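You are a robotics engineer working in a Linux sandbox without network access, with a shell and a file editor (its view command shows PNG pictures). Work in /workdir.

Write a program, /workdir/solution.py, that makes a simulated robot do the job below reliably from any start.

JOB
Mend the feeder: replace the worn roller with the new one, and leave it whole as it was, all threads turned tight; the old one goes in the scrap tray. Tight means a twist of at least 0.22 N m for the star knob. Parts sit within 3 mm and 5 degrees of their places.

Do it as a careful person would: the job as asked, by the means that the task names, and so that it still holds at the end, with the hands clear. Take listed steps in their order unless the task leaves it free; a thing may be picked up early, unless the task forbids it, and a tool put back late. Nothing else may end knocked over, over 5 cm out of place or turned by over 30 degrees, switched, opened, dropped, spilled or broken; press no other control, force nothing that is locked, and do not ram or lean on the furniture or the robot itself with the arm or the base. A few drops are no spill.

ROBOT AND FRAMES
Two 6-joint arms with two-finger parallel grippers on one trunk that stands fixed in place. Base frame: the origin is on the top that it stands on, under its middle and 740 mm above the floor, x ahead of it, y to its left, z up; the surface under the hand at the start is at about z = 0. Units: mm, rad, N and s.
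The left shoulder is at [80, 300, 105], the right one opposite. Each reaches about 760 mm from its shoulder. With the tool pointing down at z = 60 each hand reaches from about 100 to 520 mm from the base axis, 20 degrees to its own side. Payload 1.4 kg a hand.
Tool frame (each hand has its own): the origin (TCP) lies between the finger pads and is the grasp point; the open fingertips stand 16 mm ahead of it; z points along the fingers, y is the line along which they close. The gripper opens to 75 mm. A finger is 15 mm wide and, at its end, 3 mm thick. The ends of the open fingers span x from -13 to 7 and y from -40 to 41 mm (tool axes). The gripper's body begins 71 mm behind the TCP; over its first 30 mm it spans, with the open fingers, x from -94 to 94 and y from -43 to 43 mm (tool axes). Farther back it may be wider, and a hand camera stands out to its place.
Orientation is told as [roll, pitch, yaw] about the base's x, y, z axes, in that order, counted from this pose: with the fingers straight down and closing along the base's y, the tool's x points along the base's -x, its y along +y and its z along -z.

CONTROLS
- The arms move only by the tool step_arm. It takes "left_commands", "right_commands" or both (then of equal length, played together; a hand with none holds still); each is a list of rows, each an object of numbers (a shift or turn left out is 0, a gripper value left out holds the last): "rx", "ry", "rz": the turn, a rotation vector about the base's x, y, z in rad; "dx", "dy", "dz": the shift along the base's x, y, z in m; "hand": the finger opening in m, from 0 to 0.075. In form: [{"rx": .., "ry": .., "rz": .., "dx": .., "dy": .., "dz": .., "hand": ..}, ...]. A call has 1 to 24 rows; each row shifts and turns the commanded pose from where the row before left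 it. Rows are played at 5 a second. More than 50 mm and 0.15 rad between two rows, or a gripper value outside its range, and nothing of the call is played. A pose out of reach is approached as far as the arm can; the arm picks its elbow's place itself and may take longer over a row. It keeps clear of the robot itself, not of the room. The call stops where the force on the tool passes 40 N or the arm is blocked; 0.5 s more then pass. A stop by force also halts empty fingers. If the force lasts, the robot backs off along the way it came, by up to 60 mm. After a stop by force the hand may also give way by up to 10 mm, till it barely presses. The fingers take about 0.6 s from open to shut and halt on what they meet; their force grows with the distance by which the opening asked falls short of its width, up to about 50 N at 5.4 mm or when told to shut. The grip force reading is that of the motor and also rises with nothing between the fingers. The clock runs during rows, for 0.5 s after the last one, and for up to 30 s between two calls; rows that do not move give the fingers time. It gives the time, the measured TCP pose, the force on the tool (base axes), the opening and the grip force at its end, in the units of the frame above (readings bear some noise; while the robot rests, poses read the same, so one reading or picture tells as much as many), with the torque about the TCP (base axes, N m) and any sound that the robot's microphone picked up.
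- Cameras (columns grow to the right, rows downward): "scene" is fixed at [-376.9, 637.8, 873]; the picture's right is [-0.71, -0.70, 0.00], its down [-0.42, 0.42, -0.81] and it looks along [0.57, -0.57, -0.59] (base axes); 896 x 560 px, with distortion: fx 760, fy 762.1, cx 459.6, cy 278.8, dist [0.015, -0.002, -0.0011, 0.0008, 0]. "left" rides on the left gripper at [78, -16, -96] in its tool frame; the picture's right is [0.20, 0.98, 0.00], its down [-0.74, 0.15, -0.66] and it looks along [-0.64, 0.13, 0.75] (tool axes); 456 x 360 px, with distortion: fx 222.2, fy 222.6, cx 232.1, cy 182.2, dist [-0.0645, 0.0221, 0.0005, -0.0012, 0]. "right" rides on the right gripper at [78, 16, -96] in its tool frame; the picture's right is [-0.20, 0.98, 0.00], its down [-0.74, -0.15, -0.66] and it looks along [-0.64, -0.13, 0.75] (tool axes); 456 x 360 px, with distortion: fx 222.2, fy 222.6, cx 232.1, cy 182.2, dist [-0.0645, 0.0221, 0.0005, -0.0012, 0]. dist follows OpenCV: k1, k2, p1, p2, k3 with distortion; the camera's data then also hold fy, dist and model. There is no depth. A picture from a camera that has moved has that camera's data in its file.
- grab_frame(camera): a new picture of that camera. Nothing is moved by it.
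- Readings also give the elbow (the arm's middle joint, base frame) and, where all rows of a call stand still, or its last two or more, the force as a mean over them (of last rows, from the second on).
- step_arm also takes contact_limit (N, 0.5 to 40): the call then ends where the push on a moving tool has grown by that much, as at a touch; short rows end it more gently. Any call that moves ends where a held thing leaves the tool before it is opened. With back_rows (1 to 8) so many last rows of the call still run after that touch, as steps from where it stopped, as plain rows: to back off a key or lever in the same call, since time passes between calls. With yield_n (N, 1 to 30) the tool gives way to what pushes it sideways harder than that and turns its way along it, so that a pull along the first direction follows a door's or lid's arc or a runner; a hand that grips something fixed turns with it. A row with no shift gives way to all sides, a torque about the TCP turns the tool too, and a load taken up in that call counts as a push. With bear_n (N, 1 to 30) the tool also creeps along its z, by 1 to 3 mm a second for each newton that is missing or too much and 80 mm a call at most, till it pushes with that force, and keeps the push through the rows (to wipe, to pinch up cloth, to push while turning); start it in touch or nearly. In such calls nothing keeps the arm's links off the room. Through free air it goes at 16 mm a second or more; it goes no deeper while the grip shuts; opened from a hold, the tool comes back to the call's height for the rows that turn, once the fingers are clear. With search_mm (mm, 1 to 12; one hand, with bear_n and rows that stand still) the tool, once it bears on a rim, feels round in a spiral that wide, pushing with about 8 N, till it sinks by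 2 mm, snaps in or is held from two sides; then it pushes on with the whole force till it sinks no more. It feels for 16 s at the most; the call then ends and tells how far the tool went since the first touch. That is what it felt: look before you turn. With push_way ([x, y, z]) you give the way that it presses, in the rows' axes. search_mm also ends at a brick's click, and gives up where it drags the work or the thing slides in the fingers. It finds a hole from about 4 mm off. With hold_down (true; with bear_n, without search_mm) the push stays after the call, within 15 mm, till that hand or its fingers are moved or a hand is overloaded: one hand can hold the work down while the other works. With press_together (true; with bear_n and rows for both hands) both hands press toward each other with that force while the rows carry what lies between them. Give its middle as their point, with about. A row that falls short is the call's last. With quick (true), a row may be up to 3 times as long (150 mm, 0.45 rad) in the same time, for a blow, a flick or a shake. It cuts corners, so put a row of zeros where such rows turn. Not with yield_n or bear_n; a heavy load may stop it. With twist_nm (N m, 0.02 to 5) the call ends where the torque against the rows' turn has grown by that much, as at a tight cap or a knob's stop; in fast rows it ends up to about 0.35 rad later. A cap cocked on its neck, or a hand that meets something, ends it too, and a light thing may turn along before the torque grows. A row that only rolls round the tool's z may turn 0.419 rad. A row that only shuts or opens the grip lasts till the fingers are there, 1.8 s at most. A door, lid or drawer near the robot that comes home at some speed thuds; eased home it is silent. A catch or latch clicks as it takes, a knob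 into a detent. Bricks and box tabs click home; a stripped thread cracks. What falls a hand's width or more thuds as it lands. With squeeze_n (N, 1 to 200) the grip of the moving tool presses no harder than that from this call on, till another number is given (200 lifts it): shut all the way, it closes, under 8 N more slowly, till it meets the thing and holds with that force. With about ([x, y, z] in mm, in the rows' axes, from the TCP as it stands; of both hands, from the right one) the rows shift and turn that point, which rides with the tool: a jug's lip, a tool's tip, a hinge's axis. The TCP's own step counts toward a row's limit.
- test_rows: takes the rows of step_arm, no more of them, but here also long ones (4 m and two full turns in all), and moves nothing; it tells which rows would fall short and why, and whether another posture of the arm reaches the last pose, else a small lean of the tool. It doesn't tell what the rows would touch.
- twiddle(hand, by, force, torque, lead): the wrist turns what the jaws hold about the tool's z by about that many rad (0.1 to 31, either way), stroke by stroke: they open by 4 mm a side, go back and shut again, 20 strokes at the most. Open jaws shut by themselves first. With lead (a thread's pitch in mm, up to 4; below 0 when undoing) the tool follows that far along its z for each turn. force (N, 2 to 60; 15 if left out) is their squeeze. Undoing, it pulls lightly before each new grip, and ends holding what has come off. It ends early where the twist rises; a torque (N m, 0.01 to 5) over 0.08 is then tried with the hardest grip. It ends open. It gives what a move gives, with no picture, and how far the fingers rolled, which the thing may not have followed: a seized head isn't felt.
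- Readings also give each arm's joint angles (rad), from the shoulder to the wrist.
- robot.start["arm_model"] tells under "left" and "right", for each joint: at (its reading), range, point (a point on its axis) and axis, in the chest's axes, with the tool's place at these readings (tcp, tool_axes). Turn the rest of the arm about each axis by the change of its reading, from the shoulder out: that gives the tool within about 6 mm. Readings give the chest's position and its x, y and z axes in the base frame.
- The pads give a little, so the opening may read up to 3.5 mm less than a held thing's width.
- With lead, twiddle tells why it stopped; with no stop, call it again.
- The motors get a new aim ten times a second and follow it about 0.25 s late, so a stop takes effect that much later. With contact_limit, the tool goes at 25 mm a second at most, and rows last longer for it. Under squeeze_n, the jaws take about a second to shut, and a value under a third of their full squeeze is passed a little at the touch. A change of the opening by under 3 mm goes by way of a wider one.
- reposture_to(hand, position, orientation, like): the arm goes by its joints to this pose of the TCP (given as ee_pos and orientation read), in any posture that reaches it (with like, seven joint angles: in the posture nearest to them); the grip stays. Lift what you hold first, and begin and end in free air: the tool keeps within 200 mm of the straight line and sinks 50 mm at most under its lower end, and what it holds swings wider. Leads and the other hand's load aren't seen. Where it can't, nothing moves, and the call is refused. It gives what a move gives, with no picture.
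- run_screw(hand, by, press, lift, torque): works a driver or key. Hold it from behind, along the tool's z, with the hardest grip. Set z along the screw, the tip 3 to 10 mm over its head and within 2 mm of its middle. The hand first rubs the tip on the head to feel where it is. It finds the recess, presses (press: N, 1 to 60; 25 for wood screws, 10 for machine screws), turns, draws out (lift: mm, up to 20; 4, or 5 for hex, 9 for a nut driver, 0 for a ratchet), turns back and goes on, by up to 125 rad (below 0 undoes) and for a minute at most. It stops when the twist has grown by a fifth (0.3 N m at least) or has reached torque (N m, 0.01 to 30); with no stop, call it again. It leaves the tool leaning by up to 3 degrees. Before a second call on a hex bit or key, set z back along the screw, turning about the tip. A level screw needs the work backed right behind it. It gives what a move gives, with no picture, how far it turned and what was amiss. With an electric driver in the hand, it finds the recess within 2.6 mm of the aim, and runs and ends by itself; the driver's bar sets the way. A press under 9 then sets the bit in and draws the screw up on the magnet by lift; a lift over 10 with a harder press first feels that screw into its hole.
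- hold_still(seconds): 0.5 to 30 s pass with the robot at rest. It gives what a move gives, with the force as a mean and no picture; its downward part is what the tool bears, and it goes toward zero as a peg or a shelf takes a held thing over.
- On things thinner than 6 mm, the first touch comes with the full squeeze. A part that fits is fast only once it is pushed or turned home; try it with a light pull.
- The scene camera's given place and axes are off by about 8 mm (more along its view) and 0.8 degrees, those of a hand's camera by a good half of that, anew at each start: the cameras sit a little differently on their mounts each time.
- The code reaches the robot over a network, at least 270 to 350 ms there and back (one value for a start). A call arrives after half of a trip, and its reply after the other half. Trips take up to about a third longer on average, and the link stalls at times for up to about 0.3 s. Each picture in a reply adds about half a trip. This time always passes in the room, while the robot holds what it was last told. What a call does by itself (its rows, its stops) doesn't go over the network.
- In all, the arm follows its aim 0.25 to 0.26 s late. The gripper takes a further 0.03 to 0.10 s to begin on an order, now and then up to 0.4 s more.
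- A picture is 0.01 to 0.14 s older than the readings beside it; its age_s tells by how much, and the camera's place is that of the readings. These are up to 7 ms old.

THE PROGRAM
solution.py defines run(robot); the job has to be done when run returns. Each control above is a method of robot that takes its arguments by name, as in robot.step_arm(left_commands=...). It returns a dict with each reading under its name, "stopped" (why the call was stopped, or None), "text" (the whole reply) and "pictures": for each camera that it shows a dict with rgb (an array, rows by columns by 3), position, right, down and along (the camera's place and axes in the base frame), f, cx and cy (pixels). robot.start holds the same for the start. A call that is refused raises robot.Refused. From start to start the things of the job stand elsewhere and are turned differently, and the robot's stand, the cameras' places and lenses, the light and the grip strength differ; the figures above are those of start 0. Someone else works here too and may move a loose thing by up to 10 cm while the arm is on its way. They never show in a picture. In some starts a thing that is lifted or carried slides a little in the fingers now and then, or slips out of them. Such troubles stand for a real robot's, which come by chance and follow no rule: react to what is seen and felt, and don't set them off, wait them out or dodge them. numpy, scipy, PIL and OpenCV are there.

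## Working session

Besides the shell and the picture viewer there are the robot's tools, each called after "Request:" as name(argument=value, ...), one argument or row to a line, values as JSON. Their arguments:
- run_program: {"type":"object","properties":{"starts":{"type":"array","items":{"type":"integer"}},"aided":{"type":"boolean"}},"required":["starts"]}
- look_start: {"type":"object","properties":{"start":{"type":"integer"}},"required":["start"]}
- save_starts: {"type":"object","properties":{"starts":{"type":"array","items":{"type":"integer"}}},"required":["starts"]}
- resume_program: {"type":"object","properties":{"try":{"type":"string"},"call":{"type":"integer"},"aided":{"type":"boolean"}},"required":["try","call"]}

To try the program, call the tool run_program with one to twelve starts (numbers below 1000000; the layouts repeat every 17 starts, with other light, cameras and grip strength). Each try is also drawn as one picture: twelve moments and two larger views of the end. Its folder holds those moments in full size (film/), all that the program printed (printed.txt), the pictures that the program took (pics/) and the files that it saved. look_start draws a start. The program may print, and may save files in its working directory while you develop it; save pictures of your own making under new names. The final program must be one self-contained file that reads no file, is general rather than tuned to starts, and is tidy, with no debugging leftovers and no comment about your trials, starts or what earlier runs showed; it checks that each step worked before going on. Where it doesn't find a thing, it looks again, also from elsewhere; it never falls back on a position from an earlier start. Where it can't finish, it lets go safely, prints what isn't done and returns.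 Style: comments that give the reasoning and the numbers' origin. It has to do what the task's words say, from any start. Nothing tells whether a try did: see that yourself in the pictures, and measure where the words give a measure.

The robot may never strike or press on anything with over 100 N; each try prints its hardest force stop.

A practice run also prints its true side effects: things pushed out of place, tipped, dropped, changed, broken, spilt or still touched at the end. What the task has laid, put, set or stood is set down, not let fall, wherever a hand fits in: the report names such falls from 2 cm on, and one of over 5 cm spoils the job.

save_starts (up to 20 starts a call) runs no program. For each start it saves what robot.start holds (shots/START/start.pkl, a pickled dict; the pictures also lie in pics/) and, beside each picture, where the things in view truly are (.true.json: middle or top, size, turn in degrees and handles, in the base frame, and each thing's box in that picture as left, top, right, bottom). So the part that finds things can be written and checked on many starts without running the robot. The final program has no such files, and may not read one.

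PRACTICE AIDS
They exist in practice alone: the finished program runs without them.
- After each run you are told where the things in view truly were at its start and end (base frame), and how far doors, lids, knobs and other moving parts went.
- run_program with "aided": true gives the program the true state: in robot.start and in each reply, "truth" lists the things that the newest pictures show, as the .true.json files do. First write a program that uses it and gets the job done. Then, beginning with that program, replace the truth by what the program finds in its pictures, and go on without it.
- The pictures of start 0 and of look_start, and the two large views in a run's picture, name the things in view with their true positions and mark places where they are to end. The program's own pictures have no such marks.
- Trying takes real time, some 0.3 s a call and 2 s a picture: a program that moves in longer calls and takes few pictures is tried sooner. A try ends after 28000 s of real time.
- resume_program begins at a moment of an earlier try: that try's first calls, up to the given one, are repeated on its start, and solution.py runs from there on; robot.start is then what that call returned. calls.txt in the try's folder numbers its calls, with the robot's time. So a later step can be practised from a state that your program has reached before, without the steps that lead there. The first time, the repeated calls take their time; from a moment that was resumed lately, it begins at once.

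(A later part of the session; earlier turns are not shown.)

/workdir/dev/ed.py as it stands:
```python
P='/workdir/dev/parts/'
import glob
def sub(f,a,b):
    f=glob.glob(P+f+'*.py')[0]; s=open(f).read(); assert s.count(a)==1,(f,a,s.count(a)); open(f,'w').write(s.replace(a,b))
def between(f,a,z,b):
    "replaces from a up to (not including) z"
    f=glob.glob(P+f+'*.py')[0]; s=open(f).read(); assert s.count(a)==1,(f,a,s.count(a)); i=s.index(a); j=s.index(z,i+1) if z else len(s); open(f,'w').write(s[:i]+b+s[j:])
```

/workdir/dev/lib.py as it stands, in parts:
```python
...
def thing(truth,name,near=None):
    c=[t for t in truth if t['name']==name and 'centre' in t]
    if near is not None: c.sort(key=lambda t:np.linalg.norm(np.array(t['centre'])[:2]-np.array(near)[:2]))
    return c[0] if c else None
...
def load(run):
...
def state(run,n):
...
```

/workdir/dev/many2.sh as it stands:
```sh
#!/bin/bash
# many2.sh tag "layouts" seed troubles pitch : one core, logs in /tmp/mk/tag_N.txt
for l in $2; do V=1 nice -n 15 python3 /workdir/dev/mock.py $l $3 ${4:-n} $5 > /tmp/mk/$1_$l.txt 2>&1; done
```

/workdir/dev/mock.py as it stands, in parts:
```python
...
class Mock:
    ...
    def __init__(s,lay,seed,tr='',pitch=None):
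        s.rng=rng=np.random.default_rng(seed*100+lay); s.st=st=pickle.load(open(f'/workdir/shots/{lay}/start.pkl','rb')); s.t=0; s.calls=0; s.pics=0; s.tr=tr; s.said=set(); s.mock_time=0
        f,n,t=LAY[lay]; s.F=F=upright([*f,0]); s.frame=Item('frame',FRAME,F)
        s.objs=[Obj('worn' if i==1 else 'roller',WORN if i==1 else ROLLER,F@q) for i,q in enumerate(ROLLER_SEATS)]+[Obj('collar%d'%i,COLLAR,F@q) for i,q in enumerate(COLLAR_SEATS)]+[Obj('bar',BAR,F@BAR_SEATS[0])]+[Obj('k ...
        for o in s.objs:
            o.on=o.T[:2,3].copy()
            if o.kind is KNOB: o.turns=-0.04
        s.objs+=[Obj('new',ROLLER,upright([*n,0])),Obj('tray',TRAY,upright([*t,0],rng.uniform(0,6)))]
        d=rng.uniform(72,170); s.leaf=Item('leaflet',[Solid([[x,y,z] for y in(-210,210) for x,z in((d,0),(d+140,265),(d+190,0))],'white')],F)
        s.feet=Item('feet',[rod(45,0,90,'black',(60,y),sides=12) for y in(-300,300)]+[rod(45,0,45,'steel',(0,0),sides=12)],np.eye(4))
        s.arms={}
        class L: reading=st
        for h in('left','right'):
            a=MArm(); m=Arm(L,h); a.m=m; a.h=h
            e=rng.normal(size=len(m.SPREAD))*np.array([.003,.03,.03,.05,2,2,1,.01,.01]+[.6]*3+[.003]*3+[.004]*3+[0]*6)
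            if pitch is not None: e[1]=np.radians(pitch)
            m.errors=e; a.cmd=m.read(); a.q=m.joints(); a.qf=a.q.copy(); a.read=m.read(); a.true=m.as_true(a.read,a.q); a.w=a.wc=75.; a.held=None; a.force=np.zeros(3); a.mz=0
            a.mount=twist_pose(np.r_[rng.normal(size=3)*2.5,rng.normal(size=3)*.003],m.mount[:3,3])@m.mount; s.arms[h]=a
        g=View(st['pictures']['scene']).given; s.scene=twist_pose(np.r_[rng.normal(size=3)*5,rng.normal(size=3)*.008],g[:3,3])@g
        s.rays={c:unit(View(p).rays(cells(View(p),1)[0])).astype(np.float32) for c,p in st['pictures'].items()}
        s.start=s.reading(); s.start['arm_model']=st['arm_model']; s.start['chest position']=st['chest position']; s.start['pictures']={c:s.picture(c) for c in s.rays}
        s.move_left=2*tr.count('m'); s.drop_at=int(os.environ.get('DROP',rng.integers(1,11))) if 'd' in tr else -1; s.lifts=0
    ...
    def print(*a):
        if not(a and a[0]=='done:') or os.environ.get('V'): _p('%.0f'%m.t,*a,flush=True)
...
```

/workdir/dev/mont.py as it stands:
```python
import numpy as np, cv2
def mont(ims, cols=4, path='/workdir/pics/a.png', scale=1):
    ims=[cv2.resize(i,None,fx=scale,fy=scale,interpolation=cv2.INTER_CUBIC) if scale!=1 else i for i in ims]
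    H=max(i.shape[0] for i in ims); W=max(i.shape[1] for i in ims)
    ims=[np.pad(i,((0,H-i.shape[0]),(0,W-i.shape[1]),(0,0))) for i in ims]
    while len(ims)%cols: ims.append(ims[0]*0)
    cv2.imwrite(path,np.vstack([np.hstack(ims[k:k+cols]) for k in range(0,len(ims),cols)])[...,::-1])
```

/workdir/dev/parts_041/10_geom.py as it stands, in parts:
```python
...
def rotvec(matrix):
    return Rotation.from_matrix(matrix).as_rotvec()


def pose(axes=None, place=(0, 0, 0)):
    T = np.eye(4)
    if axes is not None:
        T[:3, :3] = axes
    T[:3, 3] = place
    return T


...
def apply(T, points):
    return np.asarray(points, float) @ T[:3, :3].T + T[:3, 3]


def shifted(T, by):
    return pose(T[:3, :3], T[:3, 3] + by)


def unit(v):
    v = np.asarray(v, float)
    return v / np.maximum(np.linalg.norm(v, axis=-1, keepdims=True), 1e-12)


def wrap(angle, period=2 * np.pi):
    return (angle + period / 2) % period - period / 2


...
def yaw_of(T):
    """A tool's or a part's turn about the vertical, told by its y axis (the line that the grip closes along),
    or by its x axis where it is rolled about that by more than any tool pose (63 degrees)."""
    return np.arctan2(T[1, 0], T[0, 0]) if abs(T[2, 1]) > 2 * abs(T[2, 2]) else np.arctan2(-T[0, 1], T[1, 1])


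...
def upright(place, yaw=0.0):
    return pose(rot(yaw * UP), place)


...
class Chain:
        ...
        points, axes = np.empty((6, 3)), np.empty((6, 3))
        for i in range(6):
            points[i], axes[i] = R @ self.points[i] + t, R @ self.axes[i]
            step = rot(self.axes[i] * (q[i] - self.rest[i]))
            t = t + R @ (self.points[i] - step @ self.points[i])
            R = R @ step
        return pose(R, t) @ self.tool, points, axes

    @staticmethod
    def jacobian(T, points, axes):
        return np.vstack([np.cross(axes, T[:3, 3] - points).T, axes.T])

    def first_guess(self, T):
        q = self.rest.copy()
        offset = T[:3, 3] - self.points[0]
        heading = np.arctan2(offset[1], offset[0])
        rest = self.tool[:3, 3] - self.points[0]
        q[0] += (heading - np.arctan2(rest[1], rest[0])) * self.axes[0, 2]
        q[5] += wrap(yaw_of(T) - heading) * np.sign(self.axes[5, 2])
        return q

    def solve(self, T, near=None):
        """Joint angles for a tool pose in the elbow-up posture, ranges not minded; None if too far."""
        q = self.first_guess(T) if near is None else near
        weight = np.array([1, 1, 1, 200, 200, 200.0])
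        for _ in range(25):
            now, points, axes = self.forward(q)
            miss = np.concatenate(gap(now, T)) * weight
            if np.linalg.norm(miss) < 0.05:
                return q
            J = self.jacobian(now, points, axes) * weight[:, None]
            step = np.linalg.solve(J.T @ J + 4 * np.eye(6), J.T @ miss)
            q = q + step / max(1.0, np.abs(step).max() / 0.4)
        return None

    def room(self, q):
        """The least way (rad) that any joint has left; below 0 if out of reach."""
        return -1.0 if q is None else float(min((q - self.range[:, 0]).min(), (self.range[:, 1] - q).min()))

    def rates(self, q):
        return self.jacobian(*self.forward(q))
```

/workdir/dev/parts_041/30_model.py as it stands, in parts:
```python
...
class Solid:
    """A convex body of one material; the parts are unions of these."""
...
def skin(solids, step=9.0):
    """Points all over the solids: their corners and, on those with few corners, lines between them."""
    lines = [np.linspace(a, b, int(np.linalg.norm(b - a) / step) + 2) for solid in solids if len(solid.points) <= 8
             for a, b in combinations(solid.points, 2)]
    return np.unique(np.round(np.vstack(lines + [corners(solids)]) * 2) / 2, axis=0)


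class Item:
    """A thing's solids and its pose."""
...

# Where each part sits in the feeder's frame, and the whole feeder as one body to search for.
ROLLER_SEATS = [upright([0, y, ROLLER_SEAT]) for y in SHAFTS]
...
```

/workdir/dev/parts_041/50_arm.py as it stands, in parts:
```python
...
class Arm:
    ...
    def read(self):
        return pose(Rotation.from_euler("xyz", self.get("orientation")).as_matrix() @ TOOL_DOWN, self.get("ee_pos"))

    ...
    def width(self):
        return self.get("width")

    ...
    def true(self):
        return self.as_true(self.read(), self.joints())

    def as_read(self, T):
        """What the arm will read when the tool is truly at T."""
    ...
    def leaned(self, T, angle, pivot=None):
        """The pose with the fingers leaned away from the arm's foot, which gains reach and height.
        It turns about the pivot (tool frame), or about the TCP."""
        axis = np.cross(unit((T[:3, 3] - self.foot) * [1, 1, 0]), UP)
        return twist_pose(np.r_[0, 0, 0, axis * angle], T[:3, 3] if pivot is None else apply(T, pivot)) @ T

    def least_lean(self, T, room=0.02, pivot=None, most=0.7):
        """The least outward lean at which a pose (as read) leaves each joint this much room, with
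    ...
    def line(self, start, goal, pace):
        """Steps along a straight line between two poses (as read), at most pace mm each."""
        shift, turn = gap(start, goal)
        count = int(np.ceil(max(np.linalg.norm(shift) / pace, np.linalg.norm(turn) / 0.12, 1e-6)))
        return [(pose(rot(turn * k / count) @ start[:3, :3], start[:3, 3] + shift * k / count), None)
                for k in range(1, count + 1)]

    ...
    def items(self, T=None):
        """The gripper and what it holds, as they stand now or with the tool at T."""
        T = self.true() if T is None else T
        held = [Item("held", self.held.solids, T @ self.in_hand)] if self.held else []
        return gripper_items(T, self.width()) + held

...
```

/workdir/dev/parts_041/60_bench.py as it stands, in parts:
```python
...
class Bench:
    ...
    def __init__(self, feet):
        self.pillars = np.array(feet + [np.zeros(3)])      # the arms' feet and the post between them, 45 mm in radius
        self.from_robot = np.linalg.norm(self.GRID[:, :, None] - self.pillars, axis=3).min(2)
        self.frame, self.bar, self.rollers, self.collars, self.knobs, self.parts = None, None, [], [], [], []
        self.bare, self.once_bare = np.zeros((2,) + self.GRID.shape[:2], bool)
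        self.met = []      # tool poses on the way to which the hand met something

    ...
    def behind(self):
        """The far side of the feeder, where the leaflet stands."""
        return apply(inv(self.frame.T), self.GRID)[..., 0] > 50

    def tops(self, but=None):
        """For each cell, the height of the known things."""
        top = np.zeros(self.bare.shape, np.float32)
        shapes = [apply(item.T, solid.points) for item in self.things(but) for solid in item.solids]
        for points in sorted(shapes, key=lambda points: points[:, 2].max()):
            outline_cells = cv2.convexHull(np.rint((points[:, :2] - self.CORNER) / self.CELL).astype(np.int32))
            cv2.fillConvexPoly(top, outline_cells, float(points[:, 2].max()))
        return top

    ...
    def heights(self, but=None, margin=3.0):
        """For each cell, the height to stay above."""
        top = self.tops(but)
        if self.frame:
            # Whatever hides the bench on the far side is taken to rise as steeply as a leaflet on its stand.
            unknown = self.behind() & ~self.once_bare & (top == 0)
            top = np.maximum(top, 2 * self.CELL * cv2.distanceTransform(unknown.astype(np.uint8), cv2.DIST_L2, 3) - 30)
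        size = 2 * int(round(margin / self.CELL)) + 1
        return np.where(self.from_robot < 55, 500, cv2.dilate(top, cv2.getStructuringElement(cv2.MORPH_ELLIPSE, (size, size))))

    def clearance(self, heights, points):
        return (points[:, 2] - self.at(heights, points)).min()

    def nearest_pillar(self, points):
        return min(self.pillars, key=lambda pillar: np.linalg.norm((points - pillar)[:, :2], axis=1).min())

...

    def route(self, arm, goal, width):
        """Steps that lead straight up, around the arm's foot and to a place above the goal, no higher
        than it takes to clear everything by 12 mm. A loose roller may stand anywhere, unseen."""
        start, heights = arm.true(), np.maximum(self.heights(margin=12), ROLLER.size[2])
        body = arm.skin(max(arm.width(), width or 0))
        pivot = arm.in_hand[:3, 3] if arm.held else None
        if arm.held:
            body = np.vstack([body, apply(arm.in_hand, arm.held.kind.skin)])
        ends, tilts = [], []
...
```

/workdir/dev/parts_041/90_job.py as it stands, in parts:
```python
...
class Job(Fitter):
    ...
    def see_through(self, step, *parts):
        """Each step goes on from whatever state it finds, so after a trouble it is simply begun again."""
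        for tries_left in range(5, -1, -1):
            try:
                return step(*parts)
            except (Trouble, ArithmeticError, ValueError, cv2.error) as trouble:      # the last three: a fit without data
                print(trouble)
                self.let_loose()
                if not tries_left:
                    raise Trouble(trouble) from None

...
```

View /workdir/runs/038_start122/film.png

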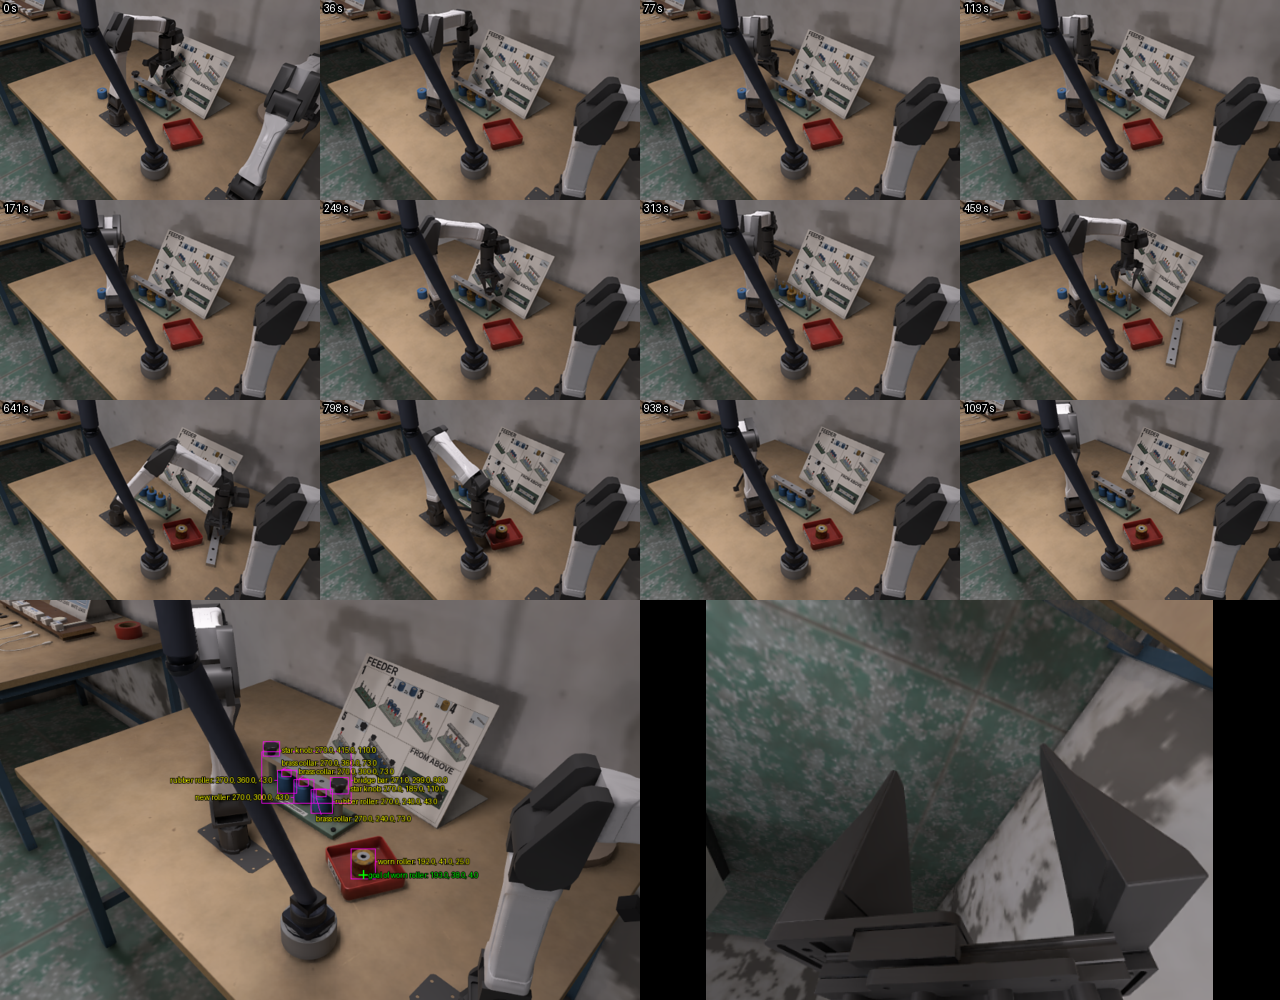

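```bash
cd /workdir; ls runs/038_start122 | grep state; cat > /tmp/t7.py <<'E'
exec(open('/workdir/dev/lib.py').read())
ims=[]
for run,n,c,yaw in (('038_start122',98,(456,237),-95),('038_start123',76,(539,230),-104),('038_start127',79,(516,328),-73),('038_start126',91,(558,46),-93)):
    job=state(run,n); b=job.bench; H=b.heights()
    im=cv2.applyColorMap(np.clip(H,0,255).astype('uint8'),cv2.COLORMAP_JET)[...,::-1].copy(); im[b.once_bare&(H==0)]=200; im[~b.once_bare&(H==0)]=60
    T=upright([*c,0],np.radians(yaw+90)); P=apply(T,[[-96,-210,0],[96,-210,0],[96,210,0],[-96,210,0]])
    cv2.polylines(im,[np.rint((P[:,:2]-b.CORNER)/3).astype(np.int32)],True,(255,0,255),1)
    ims.append(np.ascontiguousarray(cv2.resize(im[130:500],None,fx=1.5,fy=1.5,interpolation=0)[::-1]))
    print(run,[float(b.at(H,apply(T,[x,0,0]))) for x in range(-116,100,20)],[float(b.at(H,apply(T,[x,-190,0]))) for x in range(-116,100,20)])
mont(ims,4)
E
python3 /tmp/t7.py; cat shots/3/pics/*scene*.true.json | head -c 1500; ls shots/3/pics
```

```text
state_16.pkl
state_169.pkl
state_206.pkl
state_224.pkl
state_266.pkl
state_288.pkl
state_353.pkl
state_396.pkl
state_66.pkl
state_98.pkl
038_start122 [0.0, 0.0, 15.840003967285156, 50.220001220703125, 78.87000274658203, 42.21479797363281, 17.567398071289062, 19.2947998046875, 15.84000015258789, 25.024803161621094, 53.67479705810547] [0.0, 0.0, 4.380001068115234, 21.56999969482422, 21.56999969482422, 20.811599731445312, 21.56999969482422, 21.56999969482422, 21.56999969482422, 21.56999969482422, 0.0]
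038_start123 [0.0, 0.0, 10.110000610351562, 55.19159698486328, 84.60000610351562, 63.40739440917969, 28.269001007080078, 12.59579849243164, 36.48480224609375, 66.86219787597656, 111.94383239746094] [0.0, 0.0, 3.621601104736328, 9.351600646972656, 10.110000610351562, 12.59579849243164, 10.110000610351562, 9.351600646972656, 12.59579849243164, 10.110000610351562, 1.1357994079589844]
038_start127 [0.0, 0.0, 4.380001068115234, 43.731597900390625, 88.81320190429688, 115.39862060546875, 111.94378662109375, 106.00320434570312, 112.49160766601562, 138.86639404296875, 164.82000732421875] [0.0, 0.0, 12.59579849243164, 32.27159881591797, 41.24580383300781, 67.62059783935547, 96.48121643066406, 129.3444366455078, 174.42604064941406, 213.77764892578125, 244.28173828125]
038_start126 [0.0, 0.0, 21.56999969482422, 55.94999694824219, 90.33000183105469, 58.43579864501953, 26.541603088378906, 0.0, 15.081600189208984, 51.94740295410156, 91.50959777832031] [0.0, 0.0, 29.78580093383789, 60.16320037841797, 77.56379699707031, 90.75121307373047, 109.66862487792969, 131.83023071289062, 145.7760467529297, 164.82000732421875, 171.94021606445312]
{"time_s": 0.0, "things": [{"name": "rubber roller", "centre": [270.0, 360.0, 43.0], "size": [48.0, 48.0, 42.0], "yaw": -90.0, "tilt": 0, "foot_top_z": [22.0, 64.0], "box": [517, 253, 532, 279]}, {"name": "brass collar", "centre": [270.0, 360.0, 73.0], "size": [24.0, 24.0, 18.0], "yaw": -90.0, "tilt": 0, "foot_top_z": [64.0, 82.0], "box": [514, 248, 524, 255]}, {"name": "new roller", "centre": [126.0, 509.0, 21.0], "size": [48.0, 48.0, 42.0], "yaw": -179.0, "tilt": 0, "foot_top_z": [0.0, 42.0], "box": [377, 248, 406, 283]}, {"name": "brass collar", "centre": [270.0, 300.0, 73.0], "size": [24.0, 24.0, 18.0], "yaw": -90.0, "tilt": 0, "foot_top_z": [64.0, 82.0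], "box": [536, 261, 550, 271]}, {"name": "rubber roller", "centre": [270.0, 240.0, 43.0], "size": [48.0, 48.0, 42.0], "yaw": -90.0, "tilt": 0, "foot_top_z": [22.0, 64.0], "box": [554, 277, 587, 316]}, {"name": "brass collar", "centre": [270.0, 240.0, 73.0], "size": [24.0, 24.0, 18.0], "yaw": -90.0, "tilt": 0, "foot_top_z": [64.0, 82.0], "box": [563, 278, 579, 289]}, {"name": "bridge bar", "centre": [270.0, 300.0, 90.0], "size": [270.0, 32.0, 14.0], "yaw": -90.0, "tilt": 0, "foot_top_z": [83.0, 97.0], "box": [505, 219, 619, 302]}, {"name": "star knob", "centre": [270.0, 415.0, 110.0], "size": [38.0, 33.0, 26.0], "yaw": -90.0, "tilt": 0, "foot_top_z": [97.0, 123.0], "box": [500, 201, 507, 216]}, {"name": "star knob", "centre": [270.0, 185.0, 110.0], "size": [38.0, 33.0, 26.0], "yaw": -90.0, "tilt": 0, "foot_top_z": [97.0, 12000_left.json
000_left.png
000_left.true.json
000_right.json
000_right.png
000_right.true.json
000_scene.json
000_scene.png
000_scene.true.json
```

View /workdir/pics/a.png

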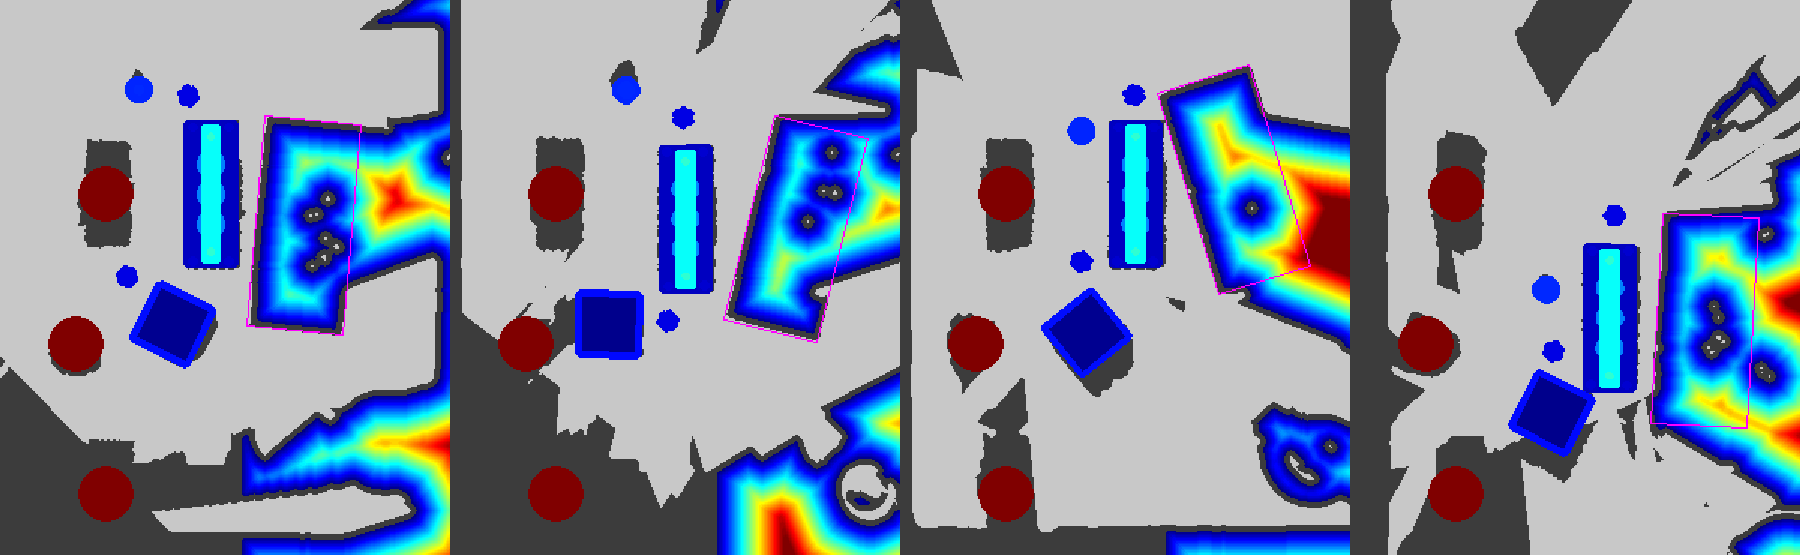

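```bash
cd /workdir; cat > /tmp/e.py <<'E'
exec(open('/workdir/dev/ed.py').read())
sub('30','''# Where each part sits in the feeder's frame''','''# The leaflet on its stand leans back: 420 wide, and from its front edge on 265 high within 135.
LEAFLET_WIDTH, LEAFLET_DEPTH, LEAFLET_SLOPE = 420.0, 135.0, 2.0

# Where each part sits in the feeder's frame''')
sub('60','''        self.met = []      # tool''','''        self.leaflet = np.zeros(self.bare.shape, np.float32)      # its height over each cell
        self.met = []      # tool''')
sub('60','''    def tops(self, but=None):''','''    def place_leaflet(self):
        """Fits the leaflet's footprint, with a bare rim before and beside it, into the bench that was never seen bare."""
        def covered(points, T, rim):
            x, y, _ = np.moveaxis(apply(inv(T), points), -1, 0)
            return (-rim < x) & (x < LEAFLET_DEPTH) & (np.abs(y) < LEAFLET_WIDTH / 2 + rim)

        near = np.linalg.norm(self.GRID - self.frame.T[:3, 3], axis=2) < 520
        hidden = np.where(self.once_bare, -1, self.behind() & near & (self.tops() == 0)).astype(np.float32)
        hidden, around, found = np.pad(hidden, 90), self.GRID[:181, :181] - self.GRID[90, 90], []
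        for yaw in yaw_of(self.frame.T) + np.radians(np.arange(-40, 41, 2)):
            T = upright((0, 0, 0), yaw)
            shape = (2.0 * covered(around, T, 0) - covered(around, T, 20)).astype(np.float32)
            _, score, _, (column, row) = cv2.minMaxLoc(cv2.matchTemplate(hidden, shape, cv2.TM_CCORR))
            found.append((score, shifted(T, self.GRID[row, column])))
        T = max(found, key=lambda fit: fit[0])[1]
        self.leaflet = (covered(self.GRID, T, 0) * LEAFLET_SLOPE * apply(inv(T), self.GRID)[..., 0]).astype(np.float32)
        self.LT = T

    def tops(self, but=None):''')
sub('60','''            top = np.maximum(top, 2 * self.CELL * cv2.distanceTransform(unknown.astype(np.uint8), cv2.DIST_L2, 3) - 30)
''','''            inward = self.CELL * cv2.distanceTransform(unknown.astype(np.uint8), cv2.DIST_L2, 3)
            top = np.max([top, self.leaflet, LEAFLET_SLOPE * (inward - 15)], axis=0)
''')
E
python3 /tmp/e.py; cat > /tmp/t8.py <<'E'
exec(open('/workdir/dev/lib.py').read())
import re,os
TR={}
for l in range(17):
    for c in ('scene','left','right'):
        t=thing(json.load(open(f'/workdir/shots/{l}/pics/000_{c}.true.json'))['things'],'leaflet')
        if t: TR[l]=t
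print({l:(t['centre'][:2],t['yaw'],t['size']) for l,t in TR.items() if t['size']!=[420,193,265]})
for d in sorted(glob.glob('/workdir/runs/03[458]_start*')):
    run=os.path.basename(d); l=int(run.split('start')[1])%17
    ns=sorted(int(re.findall(r'\d+',os.path.basename(f))[0]) for f in glob.glob(d+'/state_*.pkl')); out=[]
    for n in (ns[0],ns[2]):
        b=state(run,n).bench; t0=time.time(); b.place_leaflet(); t=TR[l]; T=upright([*t['centre'][:2],0],np.radians(t['yaw']+90))@pose(None,[-96.5,0,0]); E=inv(T)@b.LT
        out.append('%6.1f %6.1f %5.1f'%(*E[:2,3],np.degrees(yaw_of(E))))
    print(run,l,' | '.join(out),'%.2f'%(time.time()-t0))
E
python3 /tmp/t8.py
```

```text
{}
034_start42 8    2.2   -0.5   0.9 |    2.2   -0.5   0.9 0.22
034_start43 9    1.3    1.0  -1.2 |    4.3    1.2   0.8 0.25
034_start44 10    4.7    6.4   0.4 |    7.5    3.2   0.4 0.22
034_start45 11    1.6   -0.9  -0.5 |    3.5    2.9  -0.5 0.27
034_start46 12    0.7    1.5  -1.1 |    2.3    8.0  -1.1 0.21
034_start47 13   -0.1   -5.3  -0.4 |    0.1   -2.3  -0.4 0.30
035_start48 14    5.0  -12.8  -1.5 |    8.0  -12.9   0.5 0.36
035_start49 15    1.4    3.5   0.0 |    1.4    3.5   0.0 0.22
035_start50 16    3.2    6.7  -2.0 |    3.3    3.8  -2.0 0.35
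035_start51 0    3.5   -1.3  -0.6 |    2.6   -4.2  -0.6 0.35
035_start52 1    1.2    1.4   0.9 |    4.2    1.6   0.9 0.36
035_start53 2    1.2   -0.4  -1.8 |    4.0   -3.6   0.2 0.34
035_start54 3    3.3   -2.1  -1.2 |    3.6   -5.1   0.8 0.33
035_start55 4    0.5    4.9  -0.1 |    3.4    5.6  -0.1 0.30
035_start56 5    5.1    3.8   0.5 |    7.7    0.4   0.5 0.27
035_start57 6   -0.5    4.5  -1.1 |    2.2    1.2  -1.1 0.25
035_start58 7    0.5   -3.0  -1.3 |    0.4   -0.0  -1.3 0.22
035_start59 8    1.4   -3.3  -1.1 |    1.4   -3.3  -1.1 0.28
038_start120 1    3.5  -31.6   0.1 |    4.2    1.6   0.1 0.21
038_start121 2    3.8   -6.6  -1.1 |    3.8   -6.6  -1.1 0.33
038_start122 3    0.1    0.6  -1.0 |    3.3   -2.1   1.0 0.32
038_start123 4    3.4    5.6   0.2 |    3.4    5.6   0.2 0.21
038_start124 5    5.6    6.7   0.5 |    5.6    6.7   0.5 0.29
038_start125 6    2.0   -1.8  -1.1 |    2.0   -1.8  -1.1 0.28
038_start126 7  -40.3  -83.3   2.7 |   -0.3   12.0  -1.3 0.29
038_start127 8    1.4   -3.3   0.9 |    1.4   -3.3   0.9 0.21
```

```bash
cd /workdir; cat > /tmp/e.py <<'E'
exec(open('/workdir/dev/ed.py').read())
sub('60','''        self.LT = T
''','')
sub('60','return np.where(self.from_robot < 55, 500, cv2','return np.where(self.from_robot < 55, 1000, cv2')
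between('60','    def route(self, arm, goal, width):',None,'''    @staticmethod
    def stations(arm, goal, farthest):
        """Tool poses, a row apart, that lead around the arm's foot to the goal, on an arc no wider than farthest."""
        ends, tilts = [], []
        for share, T in enumerate((arm.true(), goal)):
            heading = arm.heading(T[:3, 3])
            ends.append([heading, arm.distance(T[:3, 3]), T[2, 3], wrap(yaw_of(T) - heading), share])
            tilts.append(rot(-yaw_of(T) * UP) @ T[:3, :3])
        legs, tilt = np.repeat(ends, 2, axis=0), rotvec(tilts[1] @ tilts[0].T)
        turning = np.abs(legs[2] - legs[1])[[0, 3]].sum() > 0.5
        legs[1:3, 1] = np.clip(legs[1:3, 1], TURNING_ROOM * turning, farthest)
        stations = [legs[0]]
        for a, b in zip(legs, legs[1:]):
            change = b - a
            way = np.hypot(change[0] * max(a[1], b[1]), change[1])
            turn = abs(change[0] + change[3]) + change[4] * np.linalg.norm(tilt)
            stations += list(np.linspace(a, b, int(np.ceil(max(way / 28, turn / 0.135, change[4]))) + 1)[1:])
        return [pose(rot((heading + roll) * UP) @ rot(share * tilt) @ tilts[0], arm.around(heading, distance, z))
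                for heading, distance, z, roll, share in stations]

    def cleared(self, arm, T, body, heights):
        """The tool's pose, raised till its body clears everything by 12 mm; None if that is out of reach."""
        pivot = arm.in_hand[:3, 3] if arm.held else None
        for _ in range(8):
            lean = arm.least_lean(arm.as_read(T), pivot=pivot)[0]
            if lean == np.inf:
                return None
            points = apply(arm.leaned(T, lean, pivot), body)
            lack = 12 - self.clearance(heights, points)
            if lack < 2:
                break
            # What is too high to get over is the robot itself, and that is passed at more of a distance.
            away = unit((T[:3, 3] - self.nearest_pillar(points)) * [1, 1, 0])
            T = shifted(T, lack * UP if lack < 400 else 12 * away)
        return T if lack < 400 else None

    def route(self, arm, goal, width):
        """Steps that lead straight up and to a place above the goal, or None. A loose roller may stand anywhere,
        unseen. Only the leaflet asks for over 190 mm; rather than climb it, the hand is drawn in for the way round."""
        heights, body = np.maximum(self.heights(margin=12), ROLLER.size[2]), arm.skin(max(arm.width(), width or 0))
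        if arm.held:
            body = np.vstack([body, apply(arm.in_hand, arm.held.kind.skin)])
        paths = []
        for farthest in (np.inf, 330, 290, 250, TURNING_ROOM):
            path = [self.cleared(arm, T, body, heights) for T in self.stations(arm, goal, farthest)]
            if all(T is not None for T in path):
                paths.append(np.array(path))
                if paths[-1][:, 2, 3].max() <= max(path[0][2, 3], path[-1][2, 3], 190):
                    break
        if not paths:
            return None
        path = min(paths, key=lambda path: path[:, 2, 3].max())
        path[:, 2, 3] = [path[max(k - 1, 0):k + 2, 2, 3].max() for k in range(len(path))]
        # The tool trails its command, so it waits a row at the top before it goes sideways.
        return arm.line(arm.read(), arm.as_read(path[0]), 20) + [(arm.as_read(T), width) for T in path]
''')
sub('90','''            try:
                return step(*parts)
''','''            try:
                if self.bench.once_bare.any():      # each step's pictures show more of the bench around the leaflet
                    self.bench.place_leaflet()
                return step(*parts)
''')
p='/workdir/dev/mock.py'; s=open(p).read()
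s=s.replace("""d=rng.uniform(72,170); s.leaf=Item('leaflet',[Solid([[x,y,z] for y in(-210,210) for x,z in((d,0),(d+140,265),(d+190,0))],'white')],F)""","""d=rng.uniform(72,170); d=-96.5; lt=[t for t in (thing(json.load(open(f'/workdir/shots/{lay}/pics/000_{c}.true.json'))['things'],'leaflet') for c in('scene','left','right')) if t][0]
        s.leaf=Item('leaflet',[Solid([[x,y,z] for y in(-210,210) for x,z in((d,0),(d+135,265),(d+190,0))],'white')],upright([*lt['centre'][:2],0],np.radians(lt['yaw']+90)))""")
open(p,'w').write(s)
E
python3 /tmp/e.py; rm /tmp/mk/*; (bash dev/many2.sh a "3 4 6 7 0 1 2 5 10" 3 n > /dev/null 2>&1 &) ; bash dev/many2.sh a "8 9 11 12 13 14 15 16" 3 n; sleep 40; grep -h "RESULT\|MOCK\|no clear\|Error" /tmp/mk/a_*.txt
```

```text
RESULT ['0', '3', 'n'] ('OK', [0.43, 0.43]) tests 0 sim 639 calls 267 pics 67 cpu 37 (mock 17)
RESULT ['1', '3', 'n'] ('OK', [0.43, 0.43]) tests 3 sim 636 calls 271 pics 67 cpu 34 (mock 17)
RESULT ['11', '3', 'n'] ('OK', [0.43, 0.43]) tests 6 sim 596 calls 256 pics 62 cpu 32 (mock 16)
RESULT ['12', '3', 'n'] ('OK', [0.43, 0.43]) tests 4 sim 607 calls 255 pics 62 cpu 29 (mock 15)
1    MOCK t=1 COLLISION hand knob1 2.9 [395.84 303.2  137.66]
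RESULT ['13', '3', 'n'] ('OK', [0.43, 0.32]) tests 3 sim 589 calls 253 pics 62 cpu 32 (mock 16)
RESULT ['14', '3', 'n'] ('OK', [0.43, 0.43]) tests 5 sim 658 calls 275 pics 67 cpu 40 (mock 19)
RESULT ['15', '3', 'n'] ('OK', [0.32, 0.43]) tests 4 sim 593 calls 253 pics 62 cpu 33 (mock 16)
RESULT ['16', '3', 'n'] ('OK', [0.43, 0.43]) tests 3 sim 609 calls 255 pics 62 cpu 32 (mock 17)
RESULT ['2', '3', 'n'] ('OK', [0.43, 0.43]) tests 0 sim 601 calls 251 pics 62 cpu 28 (mock 15)
RESULT ['3', '3', 'n'] ('OK', [0.43, 0.43]) tests 8 sim 615 calls 260 pics 62 cpu 32 (mock 17)
RESULT ['4', '3', 'n'] ('OK', [0.43, 0.43]) tests 5 sim 604 calls 254 pics 62 cpu 28 (mock 15)
RESULT ['5', '3', 'n'] ('OK', [0.43, 0.43]) tests 5 sim 641 calls 274 pics 67 cpu 31 (mock 16)
RESULT ['6', '3', 'n'] ('OK', [0.43, 0.43]) tests 0 sim 608 calls 253 pics 62 cpu 34 (mock 17)
RESULT ['7', '3', 'n'] ('OK', [0.43, 0.43]) tests 6 sim 643 calls 276 pics 67 cpu 39 (mock 20)
RESULT ['8', '3', 'n'] ('OK', [0.32, 0.43]) tests 1 sim 607 calls 251 pics 62 cpu 31 (mock 17)
RESULT ['9', '3', 'n'] ('OK', [0.32, 0.43]) tests 6 sim 597 calls 253 pics 62 cpu 32 (mock 17)
```

```bash
cd /workdir; rm /tmp/mk/*; (for s in 1 2 3; do bash dev/many2.sh b$s "3 4 7" $s dm; done > /dev/null 2>&1 &) ; for s in 4 5 6; do bash dev/many2.sh b$s "3 8 6" $s dm; done; sleep 20; for f in /tmp/mk/b*; do echo $f; grep -h "RESULT\|MOCK\|no clear\|Error\|no hand\|cannot" $f | cut -c1-150 | uniq | head -12; done
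```

```text
/tmp/mk/b1_3.txt
254    MOCK moved bar [-65.47 -11.95   0.  ]
373    MOCK moved knob1 [-22.62   3.63   0.  ]
397    MOCK drop bar [  1.92 592.75   0.  ] 8.537736462515939e-07
RESULT ['3', '1', 'dm'] ('OK', [0.32, 0.43]) tests 10 sim 681 calls 297 pics 78 cpu 57 (mock 18)
/tmp/mk/b1_4.txt
226    MOCK moved knob0 [-13.89 -13.8    0.  ]
266    MOCK drop collar1 [292.55 216.67  28.3 ] 90.0
283 no hand can get hold of the collar
283 giving up, as no hand can get hold of the collar; not done: take off the collar, put the worn roller in the scrap tray, put on the new roller, put
RESULT ['4', '1', 'dm'] (('FAIL', ['new', 'collar1', 'bar', 'knob0', 'knob1', 'worn']), [0.0, 0.0]) tests 2 sim 283 calls 114 pics 31 cpu 16 (mock 6)
/tmp/mk/b1_7.txt
142    MOCK moved tray [ 12.44 -37.51   0.  ]
282    MOCK moved knob0 [-12.06  66.33   0.  ]
435    MOCK drop bar [142.33 115.32   0.  ] 0.0
RESULT ['7', '1', 'dm'] ('OK', [0.43, 0.43]) tests 8 sim 738 calls 318 pics 83 cpu 52 (mock 17)
/tmp/mk/b2_3.txt
255    MOCK moved bar [-54.97  43.74   0.  ]
256    MOCK moved new [58.76 63.8   0.  ]
341    MOCK drop new [310.85 406.14  16.3 ] 1.4787793334710982e-06
RESULT ['3', '2', 'dm'] ('OK', [0.43, 0.43]) tests 6 sim 668 calls 288 pics 74 cpu 32 (mock 14)
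/tmp/mk/b2_4.txt
271    MOCK moved knob0 [40.85 12.92  0.  ]
296    MOCK moved collar1 [16.19 40.15  0.  ]
319    MOCK drop new [ 79.81 637.1   24.  ] 90.0
RESULT ['4', '2', 'dm'] ('OK', [0.43, 0.43]) tests 8 sim 689 calls 309 pics 81 cpu 36 (mock 15)
/tmp/mk/b2_7.txt
146    MOCK moved new [31.67  8.72  0.  ]
262    MOCK drop bar [137.67 -36.73   0.  ] 1.2074182697257333e-06
273    MOCK moved knob0 [-39.94  41.27   0.  ]
RESULT ['7', '2', 'dm'] ('OK', [0.43, 0.43]) tests 8 sim 720 calls 318 pics 86 cpu 55 (mock 18)
/tmp/mk/b3_3.txt
221    MOCK moved tray [-63.81 -10.18   0.  ]
268    MOCK drop collar1 [297.62 263.11  28.3 ] 90.0
357    MOCK moved new [ 6.42 48.45  0.  ]
RESULT ['3', '3', 'dm'] ('OK', [0.32, 0.43]) tests 9 sim 744 calls 333 pics 88 cpu 31 (mock 14)
/tmp/mk/b3_4.txt
246    MOCK moved new [ 17.01 -62.43   0.  ]
291    MOCK moved collar1 [-69.48   8.06   0.  ]
427    MOCK drop knob0 [284.61 -58.6    0.  ] 8.537736462515939e-07
RESULT ['4', '3', 'dm'] ('OK', [0.43, 0.43]) tests 8 sim 655 calls 286 pics 74 cpu 41 (mock 17)
/tmp/mk/b3_7.txt
142    MOCK moved new [-32.33  30.02   0.  ]
144    MOCK moved tray [-51.06 -31.26   0.  ]
/tmp/mk/b4_3.txt
117    MOCK moved new [-27.87 -23.32   0.  ]
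265    MOCK drop collar1 [298.22 328.56  16.3 ] 0.0
284 no hand can get hold of the collar
284 giving up, as no hand can get hold of the collar; not done: take off the collar, put the worn roller in the scrap tray, put on the new roller, put
RESULT ['3', '4', 'dm'] (('FAIL', ['new', 'collar1', 'bar', 'knob0', 'knob1', 'worn']), [0.0, 0.0]) tests 2 sim 284 calls 114 pics 32 cpu 26 (mock 9)
/tmp/mk/b4_6.txt
268    MOCK moved bar [10.54 50.66  0.  ]
275    MOCK moved collar1 [15.8 -8.5  0. ]
RESULT ['6', '4', 'dm'] ('OK', [0.32, 0.43]) tests 4 sim 613 calls 262 pics 65 cpu 31 (mock 15)
/tmp/mk/b4_8.txt
76    MOCK moved new [15.16 65.69  0.  ]
92    MOCK moved new [ -2.72 -43.83   0.  ]
522    MOCK drop knob1 [293.99 490.21   0.  ] 0.0
RESULT ['8', '4', 'dm'] ('OK', [0.43, 0.43]) tests 3 sim 643 calls 276 pics 71 cpu 38 (mock 18)
/tmp/mk/b5_3.txt
254    MOCK moved new [-47.97  42.61   0.  ]
269    MOCK drop collar1 [308.01 258.45  16.3 ] 0.0
407    MOCK moved collar1 [ -7.36 -35.21   0.  ]
RESULT ['3', '5', 'dm'] ('OK', [0.43, 0.43]) tests 10 sim 690 calls 308 pics 79 cpu 36 (mock 17)
/tmp/mk/b5_6.txt
247    MOCK moved bar [ -5.86 -31.68   0.  ]
287    MOCK moved knob0 [ -2.34 -61.11   0.  ]
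318    MOCK drop new [329.92 352.44  16.3 ] 0.0
RESULT ['6', '5', 'dm'] ('OK', [0.43, 0.32]) tests 4 sim 640 calls 280 pics 74 cpu 41 (mock 15)
/tmp/mk/b5_8.txt
63    MOCK moved new [-66.44  41.95   0.  ]
241    MOCK t=241 COLLISION bar new 2.8 [135.56 553.54  58.25]
273    MOCK moved new [53.69 60.08  0.  ]
290    MOCK drop worn [230.49 190.86   0.  ] 0.0
RESULT ['8', '5', 'dm'] ('OK', [0.43, 0.43]) tests 2 sim 650 calls 280 pics 75 cpu 35 (mock 16)
/tmp/mk/b6_3.txt
224    MOCK moved tray [15.35 -9.02  0.  ]
298    MOCK moved tray [-20.65 -39.76   0.  ]
RESULT ['3', '6', 'dm'] ('OK', [0.43, 0.43]) tests 9 sim 627 calls 266 pics 65 cpu 29 (mock 15)
/tmp/mk/b6_6.txt
400    MOCK drop knob0 [261.2  132.79   0.  ] 1.4787793334710982e-06
RESULT ['6', '6', 'dm'] ('OK', [0.32, 0.43]) tests 6 sim 624 calls 272 pics 68 cpu 40 (mock 18)
/tmp/mk/b6_8.txt
109    MOCK moved new [  1.46 -58.5    0.  ]
254    MOCK moved new [-28.84 -22.     0.  ]
528    MOCK drop knob1 [273.53 488.47   9.37] 64.0
RESULT ['8', '6', 'dm'] ('OK', [0.43, 0.43]) tests 5 sim 685 calls 300 pics 78 cpu 30 (mock 14)
```

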